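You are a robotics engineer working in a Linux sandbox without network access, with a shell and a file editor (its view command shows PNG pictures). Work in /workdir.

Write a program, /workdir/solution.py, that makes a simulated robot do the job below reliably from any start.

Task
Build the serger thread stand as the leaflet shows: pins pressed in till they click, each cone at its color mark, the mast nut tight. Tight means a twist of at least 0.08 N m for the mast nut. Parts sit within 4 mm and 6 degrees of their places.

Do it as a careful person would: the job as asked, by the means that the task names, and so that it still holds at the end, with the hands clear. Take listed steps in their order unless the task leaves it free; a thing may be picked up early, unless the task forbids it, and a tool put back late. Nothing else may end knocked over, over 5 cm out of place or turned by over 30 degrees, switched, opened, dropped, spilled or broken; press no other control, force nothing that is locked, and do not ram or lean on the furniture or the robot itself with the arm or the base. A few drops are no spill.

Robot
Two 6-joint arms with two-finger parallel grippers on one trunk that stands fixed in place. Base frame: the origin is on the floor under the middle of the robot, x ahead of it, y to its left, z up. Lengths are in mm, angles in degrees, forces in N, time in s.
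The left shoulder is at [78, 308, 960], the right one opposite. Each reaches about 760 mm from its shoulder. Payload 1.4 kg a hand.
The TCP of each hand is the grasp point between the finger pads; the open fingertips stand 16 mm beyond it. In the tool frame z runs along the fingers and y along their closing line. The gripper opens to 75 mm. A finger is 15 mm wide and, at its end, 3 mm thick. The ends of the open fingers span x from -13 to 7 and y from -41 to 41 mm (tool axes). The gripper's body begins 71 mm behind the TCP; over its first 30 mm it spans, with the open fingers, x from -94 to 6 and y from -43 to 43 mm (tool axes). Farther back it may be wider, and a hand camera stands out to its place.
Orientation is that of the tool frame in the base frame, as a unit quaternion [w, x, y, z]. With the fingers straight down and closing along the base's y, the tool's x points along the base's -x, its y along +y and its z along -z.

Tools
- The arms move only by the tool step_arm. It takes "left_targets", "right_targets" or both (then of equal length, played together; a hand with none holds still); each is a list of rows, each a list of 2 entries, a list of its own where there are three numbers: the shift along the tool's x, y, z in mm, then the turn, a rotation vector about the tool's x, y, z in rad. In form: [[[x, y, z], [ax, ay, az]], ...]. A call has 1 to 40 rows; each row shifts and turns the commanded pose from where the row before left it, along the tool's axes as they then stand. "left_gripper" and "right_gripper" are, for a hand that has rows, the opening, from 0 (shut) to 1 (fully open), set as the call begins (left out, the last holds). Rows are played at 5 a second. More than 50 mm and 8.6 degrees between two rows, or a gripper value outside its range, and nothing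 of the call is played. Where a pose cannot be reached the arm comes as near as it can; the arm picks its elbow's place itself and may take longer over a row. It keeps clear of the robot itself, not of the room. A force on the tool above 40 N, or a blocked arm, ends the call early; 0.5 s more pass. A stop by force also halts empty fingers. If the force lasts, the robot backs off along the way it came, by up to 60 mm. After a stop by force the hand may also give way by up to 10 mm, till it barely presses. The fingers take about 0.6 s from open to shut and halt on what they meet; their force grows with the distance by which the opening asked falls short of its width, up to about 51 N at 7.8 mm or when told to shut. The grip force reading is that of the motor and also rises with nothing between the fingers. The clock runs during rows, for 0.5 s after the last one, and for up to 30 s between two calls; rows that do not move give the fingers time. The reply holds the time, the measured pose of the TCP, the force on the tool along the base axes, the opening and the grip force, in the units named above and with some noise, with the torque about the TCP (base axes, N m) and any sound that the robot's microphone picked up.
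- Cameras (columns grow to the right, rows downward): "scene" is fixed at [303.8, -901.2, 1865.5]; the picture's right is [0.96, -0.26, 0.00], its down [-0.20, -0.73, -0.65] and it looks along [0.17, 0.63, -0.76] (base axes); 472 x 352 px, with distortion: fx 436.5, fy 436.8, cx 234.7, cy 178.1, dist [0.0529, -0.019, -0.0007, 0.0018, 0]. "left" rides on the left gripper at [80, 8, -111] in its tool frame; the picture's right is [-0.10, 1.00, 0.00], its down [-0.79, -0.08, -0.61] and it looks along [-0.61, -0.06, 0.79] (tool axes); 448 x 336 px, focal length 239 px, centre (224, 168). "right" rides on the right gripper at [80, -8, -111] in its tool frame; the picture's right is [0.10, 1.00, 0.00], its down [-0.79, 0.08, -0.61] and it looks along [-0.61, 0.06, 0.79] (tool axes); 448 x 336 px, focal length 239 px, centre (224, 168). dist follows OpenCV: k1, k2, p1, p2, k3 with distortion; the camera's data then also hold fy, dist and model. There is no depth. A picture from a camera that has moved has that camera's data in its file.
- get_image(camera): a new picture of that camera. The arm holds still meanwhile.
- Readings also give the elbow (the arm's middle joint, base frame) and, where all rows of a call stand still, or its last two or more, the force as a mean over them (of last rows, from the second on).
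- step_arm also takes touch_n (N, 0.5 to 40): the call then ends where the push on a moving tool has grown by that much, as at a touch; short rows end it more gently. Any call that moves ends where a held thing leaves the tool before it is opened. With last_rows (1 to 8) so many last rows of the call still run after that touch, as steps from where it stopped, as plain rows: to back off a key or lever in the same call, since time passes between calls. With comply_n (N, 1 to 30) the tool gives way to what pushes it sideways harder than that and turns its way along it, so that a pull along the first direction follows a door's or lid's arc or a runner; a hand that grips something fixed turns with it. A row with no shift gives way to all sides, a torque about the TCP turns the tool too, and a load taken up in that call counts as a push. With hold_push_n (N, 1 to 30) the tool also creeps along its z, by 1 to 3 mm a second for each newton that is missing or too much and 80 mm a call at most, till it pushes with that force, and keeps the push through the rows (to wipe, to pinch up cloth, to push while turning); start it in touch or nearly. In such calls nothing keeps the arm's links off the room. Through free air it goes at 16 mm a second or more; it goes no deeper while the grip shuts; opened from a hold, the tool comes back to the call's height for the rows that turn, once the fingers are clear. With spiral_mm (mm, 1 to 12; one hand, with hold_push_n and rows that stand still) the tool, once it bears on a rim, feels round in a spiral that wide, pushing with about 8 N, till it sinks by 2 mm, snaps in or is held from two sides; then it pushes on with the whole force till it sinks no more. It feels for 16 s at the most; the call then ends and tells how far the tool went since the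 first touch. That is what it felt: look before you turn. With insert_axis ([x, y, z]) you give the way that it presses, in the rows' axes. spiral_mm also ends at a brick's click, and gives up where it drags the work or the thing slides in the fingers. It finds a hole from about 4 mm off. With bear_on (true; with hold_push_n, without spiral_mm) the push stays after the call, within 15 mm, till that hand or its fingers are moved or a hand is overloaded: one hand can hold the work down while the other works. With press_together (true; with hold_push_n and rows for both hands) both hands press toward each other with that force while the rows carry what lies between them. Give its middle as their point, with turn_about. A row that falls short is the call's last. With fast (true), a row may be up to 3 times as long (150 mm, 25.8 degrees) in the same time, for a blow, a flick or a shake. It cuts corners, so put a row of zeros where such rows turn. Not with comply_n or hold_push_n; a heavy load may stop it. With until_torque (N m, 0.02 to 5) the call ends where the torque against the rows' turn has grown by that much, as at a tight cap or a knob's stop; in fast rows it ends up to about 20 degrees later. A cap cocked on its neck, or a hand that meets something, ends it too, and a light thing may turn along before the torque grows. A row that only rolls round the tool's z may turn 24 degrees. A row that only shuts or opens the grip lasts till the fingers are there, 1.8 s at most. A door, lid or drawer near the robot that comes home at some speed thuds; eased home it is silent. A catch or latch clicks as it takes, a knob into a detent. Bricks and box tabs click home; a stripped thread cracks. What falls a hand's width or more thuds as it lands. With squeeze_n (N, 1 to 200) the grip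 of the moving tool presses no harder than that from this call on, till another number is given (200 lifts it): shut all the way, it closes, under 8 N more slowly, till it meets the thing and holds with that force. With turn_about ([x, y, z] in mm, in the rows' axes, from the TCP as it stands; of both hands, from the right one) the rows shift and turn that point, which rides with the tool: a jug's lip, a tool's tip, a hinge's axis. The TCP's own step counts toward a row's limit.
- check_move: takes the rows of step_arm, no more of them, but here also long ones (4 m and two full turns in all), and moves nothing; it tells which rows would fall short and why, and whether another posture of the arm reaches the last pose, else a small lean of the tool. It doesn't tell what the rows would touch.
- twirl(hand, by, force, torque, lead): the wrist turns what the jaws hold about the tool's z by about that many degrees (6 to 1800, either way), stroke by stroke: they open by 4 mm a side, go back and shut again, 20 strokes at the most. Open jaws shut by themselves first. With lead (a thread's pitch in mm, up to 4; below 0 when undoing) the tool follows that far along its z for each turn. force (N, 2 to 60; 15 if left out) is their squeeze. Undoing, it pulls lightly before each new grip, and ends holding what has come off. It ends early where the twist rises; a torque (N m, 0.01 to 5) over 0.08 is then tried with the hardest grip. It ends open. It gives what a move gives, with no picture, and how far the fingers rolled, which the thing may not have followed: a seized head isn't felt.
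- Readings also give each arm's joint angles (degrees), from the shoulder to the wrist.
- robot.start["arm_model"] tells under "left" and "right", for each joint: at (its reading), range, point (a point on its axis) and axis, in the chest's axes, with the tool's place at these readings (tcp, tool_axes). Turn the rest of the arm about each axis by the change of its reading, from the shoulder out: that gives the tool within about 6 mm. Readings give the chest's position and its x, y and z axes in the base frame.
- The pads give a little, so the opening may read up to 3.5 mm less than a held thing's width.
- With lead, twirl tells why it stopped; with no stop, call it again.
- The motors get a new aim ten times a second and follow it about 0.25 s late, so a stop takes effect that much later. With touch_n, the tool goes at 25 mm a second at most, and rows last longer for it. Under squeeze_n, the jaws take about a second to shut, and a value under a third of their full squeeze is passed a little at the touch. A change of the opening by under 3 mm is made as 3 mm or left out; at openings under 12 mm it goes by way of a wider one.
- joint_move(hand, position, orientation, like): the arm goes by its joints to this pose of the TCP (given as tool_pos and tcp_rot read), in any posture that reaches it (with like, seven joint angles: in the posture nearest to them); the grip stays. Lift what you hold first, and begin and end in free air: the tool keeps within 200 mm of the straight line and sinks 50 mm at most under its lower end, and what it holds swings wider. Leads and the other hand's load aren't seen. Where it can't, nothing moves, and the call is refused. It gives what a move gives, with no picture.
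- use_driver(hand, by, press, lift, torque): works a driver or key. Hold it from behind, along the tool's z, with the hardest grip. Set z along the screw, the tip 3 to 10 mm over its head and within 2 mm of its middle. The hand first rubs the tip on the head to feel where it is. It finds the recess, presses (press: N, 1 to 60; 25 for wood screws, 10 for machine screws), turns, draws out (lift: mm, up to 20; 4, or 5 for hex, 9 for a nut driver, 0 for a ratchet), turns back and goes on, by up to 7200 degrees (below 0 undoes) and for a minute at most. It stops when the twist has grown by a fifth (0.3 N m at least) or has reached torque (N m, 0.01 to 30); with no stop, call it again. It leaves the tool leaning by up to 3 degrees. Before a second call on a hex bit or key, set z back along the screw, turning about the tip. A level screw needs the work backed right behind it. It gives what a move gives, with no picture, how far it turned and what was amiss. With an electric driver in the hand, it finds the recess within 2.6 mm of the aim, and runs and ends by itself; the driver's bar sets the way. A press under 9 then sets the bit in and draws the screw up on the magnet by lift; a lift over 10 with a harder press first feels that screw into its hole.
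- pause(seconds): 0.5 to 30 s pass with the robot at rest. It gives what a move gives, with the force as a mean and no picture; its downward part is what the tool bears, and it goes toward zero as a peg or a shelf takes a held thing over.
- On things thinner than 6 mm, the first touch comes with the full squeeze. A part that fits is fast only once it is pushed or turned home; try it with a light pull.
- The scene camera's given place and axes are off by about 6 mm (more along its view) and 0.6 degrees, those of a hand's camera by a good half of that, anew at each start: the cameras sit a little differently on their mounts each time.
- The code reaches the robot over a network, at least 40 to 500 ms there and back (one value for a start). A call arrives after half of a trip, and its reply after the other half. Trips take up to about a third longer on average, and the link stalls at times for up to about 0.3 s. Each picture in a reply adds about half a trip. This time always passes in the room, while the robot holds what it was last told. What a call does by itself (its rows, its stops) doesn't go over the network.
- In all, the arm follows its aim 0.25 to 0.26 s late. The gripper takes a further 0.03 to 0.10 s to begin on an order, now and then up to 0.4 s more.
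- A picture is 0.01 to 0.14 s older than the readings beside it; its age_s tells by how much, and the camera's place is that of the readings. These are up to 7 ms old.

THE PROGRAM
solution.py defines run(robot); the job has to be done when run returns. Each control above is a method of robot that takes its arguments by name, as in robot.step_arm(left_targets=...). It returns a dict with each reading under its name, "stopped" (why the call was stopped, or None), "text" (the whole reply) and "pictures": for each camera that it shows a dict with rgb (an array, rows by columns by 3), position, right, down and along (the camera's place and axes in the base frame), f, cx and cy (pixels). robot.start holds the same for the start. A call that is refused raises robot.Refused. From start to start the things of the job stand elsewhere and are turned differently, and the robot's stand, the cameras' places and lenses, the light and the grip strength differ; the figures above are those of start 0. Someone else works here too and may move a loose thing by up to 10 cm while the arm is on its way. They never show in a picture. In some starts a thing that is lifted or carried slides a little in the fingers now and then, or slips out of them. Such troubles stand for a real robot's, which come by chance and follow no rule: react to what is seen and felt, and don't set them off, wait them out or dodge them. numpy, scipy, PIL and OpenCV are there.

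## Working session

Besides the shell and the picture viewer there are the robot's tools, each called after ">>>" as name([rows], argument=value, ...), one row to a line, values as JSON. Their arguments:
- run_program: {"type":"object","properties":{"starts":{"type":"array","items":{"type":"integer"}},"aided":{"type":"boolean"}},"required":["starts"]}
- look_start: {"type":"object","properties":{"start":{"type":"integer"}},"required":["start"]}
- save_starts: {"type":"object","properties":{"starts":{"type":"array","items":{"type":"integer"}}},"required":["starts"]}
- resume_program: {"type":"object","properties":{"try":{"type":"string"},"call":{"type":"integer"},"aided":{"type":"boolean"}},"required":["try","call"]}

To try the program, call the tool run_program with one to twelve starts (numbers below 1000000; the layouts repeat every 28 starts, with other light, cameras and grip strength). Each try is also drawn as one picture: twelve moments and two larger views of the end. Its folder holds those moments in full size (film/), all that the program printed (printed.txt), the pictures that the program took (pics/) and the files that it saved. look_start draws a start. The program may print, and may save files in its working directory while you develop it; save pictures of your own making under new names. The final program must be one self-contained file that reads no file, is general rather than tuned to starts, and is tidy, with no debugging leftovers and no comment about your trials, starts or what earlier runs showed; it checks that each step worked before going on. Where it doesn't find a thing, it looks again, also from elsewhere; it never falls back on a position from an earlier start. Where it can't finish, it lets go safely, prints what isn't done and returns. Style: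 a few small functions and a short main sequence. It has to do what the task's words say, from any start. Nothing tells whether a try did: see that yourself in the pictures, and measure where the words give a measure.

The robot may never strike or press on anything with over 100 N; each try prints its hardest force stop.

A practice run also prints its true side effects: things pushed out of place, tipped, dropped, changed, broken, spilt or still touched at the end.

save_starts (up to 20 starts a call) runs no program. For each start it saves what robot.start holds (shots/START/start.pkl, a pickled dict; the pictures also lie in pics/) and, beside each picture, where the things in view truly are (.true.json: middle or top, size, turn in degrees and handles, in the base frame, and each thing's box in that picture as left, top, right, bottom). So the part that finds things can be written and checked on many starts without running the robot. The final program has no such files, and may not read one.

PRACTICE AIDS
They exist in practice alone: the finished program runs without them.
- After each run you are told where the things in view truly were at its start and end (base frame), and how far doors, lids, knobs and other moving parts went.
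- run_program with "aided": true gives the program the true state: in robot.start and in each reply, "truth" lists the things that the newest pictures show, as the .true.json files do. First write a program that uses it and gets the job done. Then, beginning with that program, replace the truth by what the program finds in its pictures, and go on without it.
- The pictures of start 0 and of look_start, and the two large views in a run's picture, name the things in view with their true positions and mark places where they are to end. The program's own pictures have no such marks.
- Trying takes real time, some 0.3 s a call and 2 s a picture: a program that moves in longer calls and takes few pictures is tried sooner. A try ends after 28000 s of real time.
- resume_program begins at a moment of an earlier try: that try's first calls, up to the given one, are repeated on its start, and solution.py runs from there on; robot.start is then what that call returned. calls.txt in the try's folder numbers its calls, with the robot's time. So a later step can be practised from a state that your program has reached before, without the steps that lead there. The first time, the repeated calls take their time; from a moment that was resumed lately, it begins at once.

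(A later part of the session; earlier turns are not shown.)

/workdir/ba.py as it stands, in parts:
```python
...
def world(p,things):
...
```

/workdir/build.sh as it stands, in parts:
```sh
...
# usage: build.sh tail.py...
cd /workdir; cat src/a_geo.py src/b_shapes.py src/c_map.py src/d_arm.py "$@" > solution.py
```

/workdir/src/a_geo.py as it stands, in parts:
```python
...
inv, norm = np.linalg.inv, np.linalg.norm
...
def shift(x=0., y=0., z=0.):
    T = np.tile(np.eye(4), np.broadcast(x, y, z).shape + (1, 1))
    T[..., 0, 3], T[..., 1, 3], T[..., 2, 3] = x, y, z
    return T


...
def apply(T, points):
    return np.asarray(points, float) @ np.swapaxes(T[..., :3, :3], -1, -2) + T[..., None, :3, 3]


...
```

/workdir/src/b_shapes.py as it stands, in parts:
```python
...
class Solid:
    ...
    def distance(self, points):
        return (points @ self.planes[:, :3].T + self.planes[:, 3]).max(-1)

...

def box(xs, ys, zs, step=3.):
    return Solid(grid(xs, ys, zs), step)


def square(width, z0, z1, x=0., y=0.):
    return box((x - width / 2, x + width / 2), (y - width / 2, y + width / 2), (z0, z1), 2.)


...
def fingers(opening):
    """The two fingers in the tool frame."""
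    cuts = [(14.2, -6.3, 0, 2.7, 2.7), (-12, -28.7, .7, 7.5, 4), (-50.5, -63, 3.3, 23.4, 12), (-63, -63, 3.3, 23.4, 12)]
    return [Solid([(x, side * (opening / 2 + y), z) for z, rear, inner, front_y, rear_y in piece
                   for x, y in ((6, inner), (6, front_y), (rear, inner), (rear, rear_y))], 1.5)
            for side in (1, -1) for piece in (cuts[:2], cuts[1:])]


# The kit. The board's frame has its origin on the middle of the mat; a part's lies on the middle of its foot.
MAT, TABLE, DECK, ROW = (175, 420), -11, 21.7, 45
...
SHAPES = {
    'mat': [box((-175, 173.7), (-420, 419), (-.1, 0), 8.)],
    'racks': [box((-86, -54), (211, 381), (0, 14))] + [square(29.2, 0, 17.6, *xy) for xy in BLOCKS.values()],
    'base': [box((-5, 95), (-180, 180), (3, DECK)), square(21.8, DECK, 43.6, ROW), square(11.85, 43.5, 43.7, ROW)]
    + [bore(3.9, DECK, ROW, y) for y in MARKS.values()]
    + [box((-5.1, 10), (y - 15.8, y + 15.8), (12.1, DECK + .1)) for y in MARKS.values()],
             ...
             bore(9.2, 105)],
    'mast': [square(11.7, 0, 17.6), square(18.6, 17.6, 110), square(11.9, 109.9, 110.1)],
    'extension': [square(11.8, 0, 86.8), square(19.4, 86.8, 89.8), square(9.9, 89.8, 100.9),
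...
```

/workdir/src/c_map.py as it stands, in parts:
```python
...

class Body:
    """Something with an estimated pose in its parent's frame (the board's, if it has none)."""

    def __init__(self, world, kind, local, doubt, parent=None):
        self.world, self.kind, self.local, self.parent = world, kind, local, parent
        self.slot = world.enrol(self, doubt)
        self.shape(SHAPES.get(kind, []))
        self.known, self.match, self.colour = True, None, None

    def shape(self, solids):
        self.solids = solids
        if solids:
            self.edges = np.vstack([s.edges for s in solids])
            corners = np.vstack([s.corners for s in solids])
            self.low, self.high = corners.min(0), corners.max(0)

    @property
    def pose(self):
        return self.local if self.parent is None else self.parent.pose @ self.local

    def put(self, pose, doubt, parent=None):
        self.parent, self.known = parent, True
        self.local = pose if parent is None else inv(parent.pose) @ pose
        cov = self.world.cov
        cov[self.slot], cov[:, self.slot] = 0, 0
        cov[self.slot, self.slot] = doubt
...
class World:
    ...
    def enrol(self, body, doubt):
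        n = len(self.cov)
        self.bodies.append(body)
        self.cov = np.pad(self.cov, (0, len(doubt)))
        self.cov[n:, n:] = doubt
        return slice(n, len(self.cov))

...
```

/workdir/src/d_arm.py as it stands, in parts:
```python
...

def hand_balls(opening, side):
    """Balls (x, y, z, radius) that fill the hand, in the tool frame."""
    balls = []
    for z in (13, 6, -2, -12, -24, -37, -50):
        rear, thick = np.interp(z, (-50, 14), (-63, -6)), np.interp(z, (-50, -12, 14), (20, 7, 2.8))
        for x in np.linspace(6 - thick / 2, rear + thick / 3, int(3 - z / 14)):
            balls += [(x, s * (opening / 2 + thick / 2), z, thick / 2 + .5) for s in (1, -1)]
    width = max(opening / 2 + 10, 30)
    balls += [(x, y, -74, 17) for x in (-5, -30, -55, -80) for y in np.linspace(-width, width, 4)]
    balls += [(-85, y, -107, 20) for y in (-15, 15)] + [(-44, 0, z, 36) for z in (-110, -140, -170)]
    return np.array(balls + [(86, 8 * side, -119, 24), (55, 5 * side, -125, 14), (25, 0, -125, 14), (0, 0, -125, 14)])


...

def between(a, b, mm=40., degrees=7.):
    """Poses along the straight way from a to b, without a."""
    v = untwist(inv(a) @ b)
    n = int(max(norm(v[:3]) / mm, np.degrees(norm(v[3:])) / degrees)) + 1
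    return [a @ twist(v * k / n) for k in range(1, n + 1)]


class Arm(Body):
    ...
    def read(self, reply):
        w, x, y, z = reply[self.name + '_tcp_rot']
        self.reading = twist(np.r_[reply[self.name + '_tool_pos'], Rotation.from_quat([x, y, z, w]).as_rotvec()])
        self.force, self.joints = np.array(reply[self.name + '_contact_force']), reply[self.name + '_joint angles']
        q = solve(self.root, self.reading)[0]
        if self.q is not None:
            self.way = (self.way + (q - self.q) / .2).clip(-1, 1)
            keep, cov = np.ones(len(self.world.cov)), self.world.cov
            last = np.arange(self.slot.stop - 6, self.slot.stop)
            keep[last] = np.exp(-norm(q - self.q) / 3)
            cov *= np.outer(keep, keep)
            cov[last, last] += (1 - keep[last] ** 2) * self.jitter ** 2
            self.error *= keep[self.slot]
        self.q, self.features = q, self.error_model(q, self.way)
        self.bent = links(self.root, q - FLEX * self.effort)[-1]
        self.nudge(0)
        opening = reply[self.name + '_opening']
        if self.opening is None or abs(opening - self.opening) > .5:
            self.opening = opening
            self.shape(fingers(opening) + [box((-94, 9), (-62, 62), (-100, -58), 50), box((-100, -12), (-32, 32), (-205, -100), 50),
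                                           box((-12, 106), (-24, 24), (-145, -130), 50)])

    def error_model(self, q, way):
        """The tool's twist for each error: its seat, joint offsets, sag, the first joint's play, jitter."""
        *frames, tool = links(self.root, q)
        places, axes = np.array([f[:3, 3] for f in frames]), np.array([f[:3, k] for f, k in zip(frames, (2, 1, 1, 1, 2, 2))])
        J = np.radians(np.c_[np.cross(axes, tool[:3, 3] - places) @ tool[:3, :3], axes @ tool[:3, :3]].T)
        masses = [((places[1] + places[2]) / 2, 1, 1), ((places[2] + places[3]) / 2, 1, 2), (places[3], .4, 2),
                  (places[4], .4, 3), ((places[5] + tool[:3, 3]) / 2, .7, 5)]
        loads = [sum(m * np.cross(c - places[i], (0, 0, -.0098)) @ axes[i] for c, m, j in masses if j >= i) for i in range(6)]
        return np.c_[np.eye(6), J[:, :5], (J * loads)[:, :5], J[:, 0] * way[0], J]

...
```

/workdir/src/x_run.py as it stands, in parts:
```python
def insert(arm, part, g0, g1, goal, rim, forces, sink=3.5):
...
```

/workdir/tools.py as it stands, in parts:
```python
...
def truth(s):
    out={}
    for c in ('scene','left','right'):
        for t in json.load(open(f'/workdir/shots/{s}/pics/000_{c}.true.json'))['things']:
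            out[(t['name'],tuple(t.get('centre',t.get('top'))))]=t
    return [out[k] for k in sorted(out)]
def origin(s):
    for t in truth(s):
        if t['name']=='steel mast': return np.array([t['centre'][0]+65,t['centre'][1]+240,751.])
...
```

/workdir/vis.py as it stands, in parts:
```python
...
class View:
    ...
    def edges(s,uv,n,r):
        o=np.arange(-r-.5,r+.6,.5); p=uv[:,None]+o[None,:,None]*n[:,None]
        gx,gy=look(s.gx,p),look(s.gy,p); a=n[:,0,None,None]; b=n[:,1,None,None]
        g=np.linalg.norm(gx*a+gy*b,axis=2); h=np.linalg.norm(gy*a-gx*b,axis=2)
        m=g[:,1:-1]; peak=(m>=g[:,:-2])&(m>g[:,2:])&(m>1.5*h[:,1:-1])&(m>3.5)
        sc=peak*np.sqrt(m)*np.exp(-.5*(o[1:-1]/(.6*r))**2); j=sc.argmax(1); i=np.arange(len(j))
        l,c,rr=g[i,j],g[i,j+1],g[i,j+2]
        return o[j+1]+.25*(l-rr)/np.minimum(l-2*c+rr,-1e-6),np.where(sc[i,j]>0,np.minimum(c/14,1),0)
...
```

View /workdir/v/a.png

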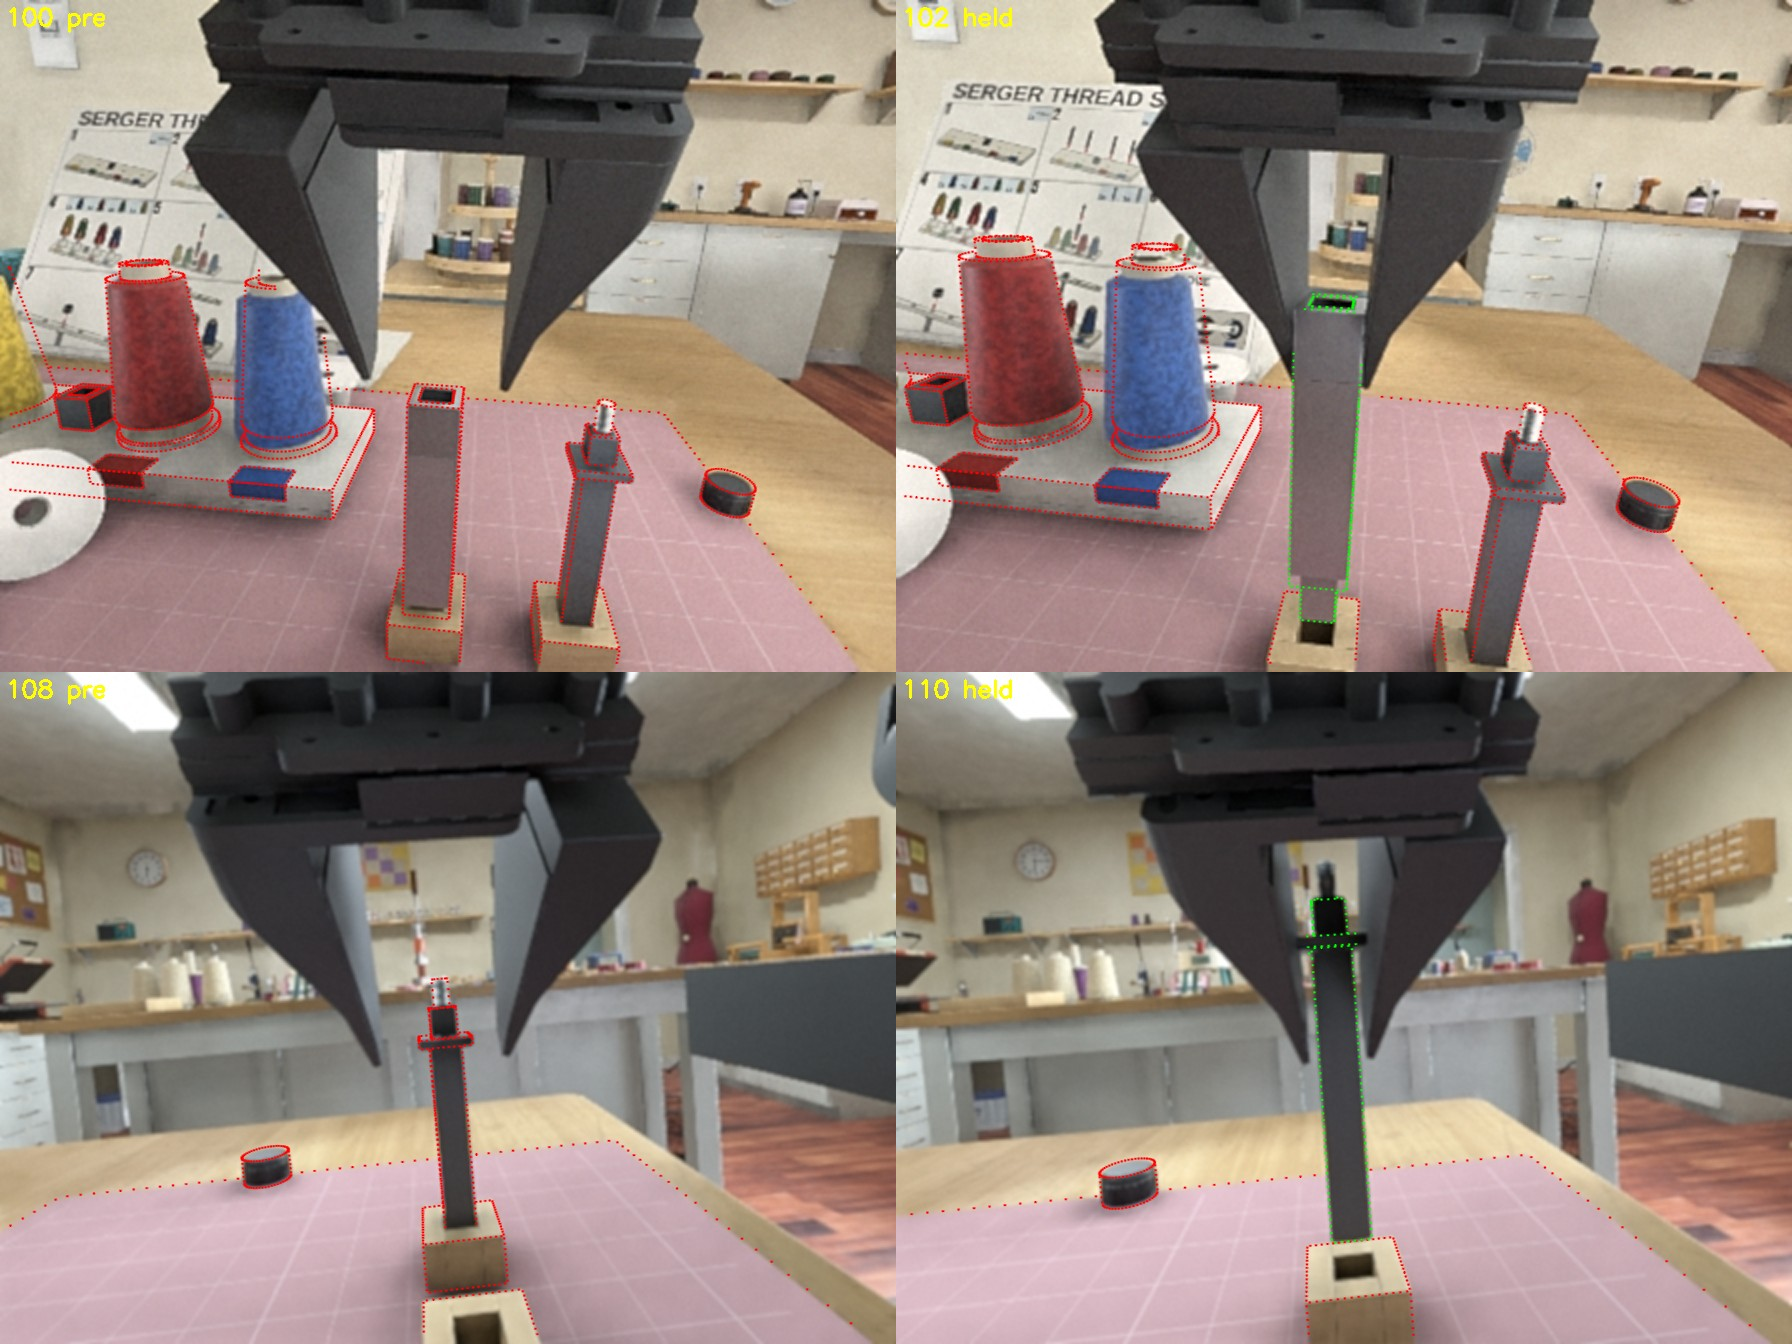

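```bash
cd /workdir; mkdir -p old; cp -r src old/src1
python - <<'E'
import re
p='src/b_shapes.py'; s=open(p).read()
s=s.replace("[square(11.7, 0, 17.6), square(18.6, 17.6, 110)","[square(11.7, 0, 22), square(18.6, 22, 110)")
s=s.replace('''def box(xs''','''class Shape:
    """Solids that move as one."""
    pose = shift()

    def __init__(self, solids):
        self.solids = solids
        if solids:
            self.edges = np.vstack([s.edges for s in solids])
            corners = np.vstack([s.corners for s in solids])
            self.low, self.high = corners.min(0), corners.max(0)
            self.middle = (self.low + self.high) / 2

    def gaps(self, balls):
        """The least distance from each set of balls (..., n, 4) to this shape; 30 at most."""
        flat = balls.reshape(-1, 4)
        gaps, points = np.full(len(flat), 30.), apply(inv(self.pose), flat[:, :3])
        near = np.flatnonzero(np.maximum(self.low - points, points - self.high).max(1) < flat[:, 3] + 20)
        for solid in self.solids if len(near) else ():
            gaps[near] = np.minimum(gaps[near], solid.distance(points[near]) - flat[near, 3])
        return gaps.reshape(balls.shape[:-1]).min(-1)

    def balls(self):
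        points = self.edges[::len(self.edges) // 70, :3]
        return np.c_[points, np.zeros(len(points))]


def box(xs''')
s=s.replace('''# The kit.''','''def hand(opening):
    return fingers(opening) + [box((-94, 9), (-62, 62), (-100, -58), 50), box((-100, -12), (-32, 32), (-205, -100), 50),
                               box((-12, 106), (-24, 24), (-145, -130), 50), box((70, 106), (-28, 28), (-140, -102), 50)]


def hand_balls(opening, side):
    """Balls (x, y, z, radius) that fill the hand, in the tool frame."""
    balls = []
    for z in (13, 6, -2, -12, -24, -37, -50):
        rear, thick = np.interp(z, (-50, 14), (-63, -6)), np.interp(z, (-50, -12, 14), (20, 7, 2.8))
        for x in np.linspace(6 - thick / 2, rear + thick / 3, int(3 - z / 14)):
            balls += [(x, s * (opening / 2 + thick / 2), z, thick / 2 + .5) for s in (1, -1)]
    width = max(opening / 2 + 10, 30)
    balls += [(x, y, -74, 17) for x in (-5, -30, -55, -80) for y in np.linspace(-width, width, 4)]
    balls += [(-85, y, -107, 20) for y in (-15, 15)] + [(-44, 0, z, 36) for z in (-110, -140, -170)]
    return np.array(balls + [(86, 8 * side, -119, 24), (55, 5 * side, -125, 14), (25, 0, -125, 14), (0, 0, -125, 14)])


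def carried(T, balls):
    return np.concatenate([apply(T, balls[:, :3]), np.broadcast_to(balls[:, 3:], T.shape[:-2] + (len(balls), 1))], -1)


def clearance(balls, shapes):
    return np.min([shape.gaps(balls) for shape in shapes], axis=0)


# The kit.''')
open(p,'w').write(s)

p='src/c_map.py'; s=open(p).read()
a=s.index('class Body:'); b=s.index('    @property\n    def pose')
s=s[:a]+'''class Body(Shape):
    """Something with an estimated pose in its parent's frame (the board's, if it has none)."""

    def __init__(self, world, kind, local, doubt, parent=None):
        super().__init__(SHAPES.get(kind, []))
        self.world, self.kind, self.local, self.parent = world, kind, local, parent
        self.slot = world.enrol(self, doubt)
        self.known, self.done, self.match, self.colour = True, False, None, None

'''+s[b:]
open(p,'w').write(s)

p='src/d_arm.py'; s=open(p).read()
a=s.index('def hand_balls'); b=s.index('def between')
s=s[:a]+s[b:]
a=s.index('            self.shape(fingers(opening)'); b=s.index('    def error_model')
s=s[:a]+'            Shape.__init__(self, hand(opening))\n\n'+s[b:]
open(p,'w').write(s)
E
grep -n "truth\|tilt" shots/5/pics/000_scene.true.json | head -3; python - <<'E'
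import sys; sys.path.insert(0,'/workdir')
from tools import *
from collections import Counter
for s in range(28):
    t=truth(s); c=Counter(x['name'] for x in t); o=origin(s)
    print(s,o[:2],[c[k] for k in ('spool pin','cone holder','serger cone','steel mast','mast extension','thread guide bar','mast nut')],[(x['name'][-6:],tuple(int(v) for v in np.array(x['centre'])-o),x['yaw'],x['tilt']) for x in t if x.get('tilt',0)>5 and 'leaf' not in x['name']])
print(truth(2)[6])
E
```

```text
1:{"time_s": 0.0, "things": [{"name": "cone holder", "centre": [502.0, -249.0, 768.0], "size": [58.0, 55.0, 34.0], "yaw": -176.0, "tilt": 0, "foot_top_z": [751.0, 785.0], "box": [288, 224, 321, 253]}, {"name": "serger cone", "centre": [735.0, 322.0, 763.0], "size": [56.0, 53.0, 105.0], "yaw": 79.0, "tilt": 95, "foot_top_z": [724.0, 803.0], "box": [240, 153, 256, 172]}, {"name": "cone holder", "centre": [336.0, -300.0, 768.0], "size": [58.0, 55.0, 34.0], "yaw": 143.0, "tilt": 0, "foot_top_z": [751.0, 785.0], "box": [215, 252, 253, 287]}, {"name": "serger cone", "centre": [453.0, 330.0, 803.0], "size": [56.0, 53.0, 105.0], "yaw": 93.0, "tilt": 0, "foot_top_z": [751.0, 856.0], "box": [160, 138, 177, 178]}, {"name": "cone holder", "centre": [589.0, -259.0, 768.0], "size": [58.0, 55.0, 34.0], "yaw": 29.0, "tilt": 0, "foot_top_z": [751.0, 785.0], "box": [331, 219, 364, 245]}, {"name": "serger cone", "centre": [553.0, 231.0, 803.0], "size": [56.0, 53.0, 105.0], "yaw": -102.0, "tilt": 0, "foot_top_z": [751.0, 856.0], "box": [206, 141, 227, 181]}, {"name": "cone holder", "centre": [542.0, -357.0, 768.0], "size": [58.0, 55.0, 34.0], "yaw": 94.0, "tilt": 0, "foot_top_z": [751.0, 785.0], "box": [346, 241, 384, 273]}, {"name": "serger cone", "centre": [467.0, 253.0, 803.0], "size": [56.0, 53.0, 105.0],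 "yaw": 17.0, "tilt": 0, "foot_top_z": [751.0, 856.0], "box": [173, 142, 194, 185]}, {"name": "steel mast", "centre": [400.0, -260.0, 806.0], "size": [19.0, 19.0, 110.0], "yaw": -90.0, "tilt": 0, "foot_top_z": [751.0, 861.0], "box": [250, 193, 266, 252]}, {"name": "mast extension", "centre": [400.0, -320.0, 807.0], "size": [20.0, 20.0, 112.0], "yaw": -90.0, "tilt": 0, "foot_top_z": [751.0, 863.0], "box": [269, 205, 287, 265]}, {"name": "thread guide bar", "centre": [395.0, -20.0, 757.0], "size": [304.0, 20.0, 12.0], "yaw": -89.0, "tilt": 0, "foot_top_z": [751.0, 763.0], "box": [169, 192, 238, 242]}, {"name": "spool pin", "centre": [395.0, 345.0, 799.0], "size": [12.0, 12.0, 92.0], "yaw": -90.0, "tilt": 0, "foot_top_z": [753.0, 845.0], "box": [144, 143, 150, 172]}, {"name": "spool pin", "centre": [395.0, 299.0, 799.0], "size": [12.0, 12.0, 92.0], "yaw": -90.0, "tilt": 0, "foot_top_z": [753.0, 845.0], "box": [149, 146, 155, 176]}, {"name": "spool pin", "centre": [395.0, 253.0, 799.0], "size": [12.0, 12.0, 92.0], "yaw": -90.0, "tilt": 0, "foot_top_z": [753.0, 845.0], "box": [154, 149, 160, 181]}, {"name": "spool pin", "centre": [395.0, 207.0, 799.0], "size": [12.0, 12.0, 92.0], "yaw": -90.0, "tilt": 0, "foot_top_z": [753.0, 845.0], "box": [160, 152, 166, 185]}, {"name": "mast nut", "centre": [445.0, -457.0, 753.0], "size": [27.0, 27.0, 16.0], "yaw": 6.0, "tilt": 90, "foot_top_z": [734.0, 772.0], "box": [348, 295, 371, 319]}]}
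0 [565. -20.] [4, 4, 4, 1, 1, 1, 1] [('st nut', (-45, -429, 3), 36.0, 35)]
1 [515. -20.] [4, 4, 4, 1, 0, 1, 1] [('holder', (196, -350, 12), 132.0, 14)]
2 [465.  80.] [4, 4, 4, 1, 1, 1, 1] [('holder', (198, -348, 12), -150.0, 13), ('r cone', (275, 246, 12), 83.0, 95)]
3 [415.  30.] [4, 4, 4, 1, 1, 1, 1] [('holder', (72, -435, 13), -107.0, 17), ('r cone', (260, 330, 12), -90.0, 95)]
4 [415. -20.] [4, 4, 4, 1, 1, 1, 1] [('r cone', (267, 284, 12), 93.0, 95)]
5 [465. -20.] [4, 4, 4, 1, 1, 1, 1] [('st nut', (-20, -437, 2), 6.0, 90), ('r cone', (270, 342, 12), 79.0, 95)]
6 [515.  80.] [4, 4, 4, 1, 1, 1, 1] [('r cone', (278, 277, 12), -106.0, 95)]
7 [465. 130.] [4, 4, 4, 1, 1, 1, 1] [('holder', (191, -262, 13), 96.0, 16), ('r cone', (272, 333, 12), -97.0, 95)]
8 [415. -20.] [4, 4, 4, 1, 1, 1, 1] [('holder', (198, -296, 12), 2.0, 13), ('st nut', (-59, -429, 3), 46.0, 35), ('r cone', (265, 305, 12), 103.0, 95)]
9 [415.  30.] [4, 4, 4, 1, 1, 1, 1] []
10 [415. -20.] [4, 4, 4, 1, 1, 1, 1] [('r cone', (267, 270, 12), 75.0, 95)]
11 [465.  80.] [4, 4, 4, 1, 1, 1, 1] [('r cone', (256, 345, 12), 93.0, 95)]
12 [515.  80.] [4, 4, 4, 1, 1, 1, 1] []
13 [465. -20.] [4, 4, 4, 1, 1, 1, 1] []
14 [515.  30.] [4, 4, 4, 1, 1, 1, 1] []
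15 [515.  80.] [4, 4, 4, 1, 1, 1, 1] [('r cone', (272, 333, 12), 78.0, 95)]
16 [565. -70.] [3, 4, 4, 1, 1, 1, 1] [('st nut', (-113, -433, 2), -4.0, 90)]
17 [415. -20.] [4, 4, 4, 1, 1, 1, 1] [('holder', (-138, -436, 13), -153.0, 16), ('holder', (198, -362, 12), 113.0, 13)]
18 [465. -20.] [4, 4, 4, 1, 1, 1, 1] [('holder', (193, -295, 13), -34.0, 15)]
19 [415.  30.] [4, 4, 4, 1, 1, 1, 1] [('holder', (199, -277, 12), 62.0, 13)]
20 [515. -20.] [3, 4, 4, 1, 1, 1, 1] [('st nut', (-93, -429, 3), -5.0, 35)]
21 [515. -20.] [4, 4, 4, 1, 1, 1, 1] []
22 [465.  30.] [4, 4, 4, 1, 1, 1, 1] [('st nut', (-75, -438, 2), -2.0, 90), ('r cone', (256, 232, 12), 96.0, 95)]
23 [515.  80.] [4, 4, 4, 1, 1, 1, 1] [('holder', (198, -335, 12), 159.0, 14)]
24 [515.  30.] [4, 4, 4, 1, 1, 1, 1] [('st nut', (-93, -457, -3), 74.0, 180)]
25 [415. -20.] [4, 4, 4, 1, 1, 1, 1] []
26 [515. -20.] [4, 4, 4, 1, 1, 1, 1] [('holder', (188, -336, 14), 114.0, 17)]
27 [465.  80.] [4, 4, 4, 1, 1, 1, 1] [('holder', (192, -297, 13), 106.0, 15), ('r cone', (262, 284, 12), -91.0, 95)]
{'name': 'serger cone', 'centre': [475.0, 425.0, 803.0], 'size': [56.0, 53.0, 105.0], 'yaw': -90.0, 'tilt': 0, 'foot_top_z': [751.0, 856.0]}
```

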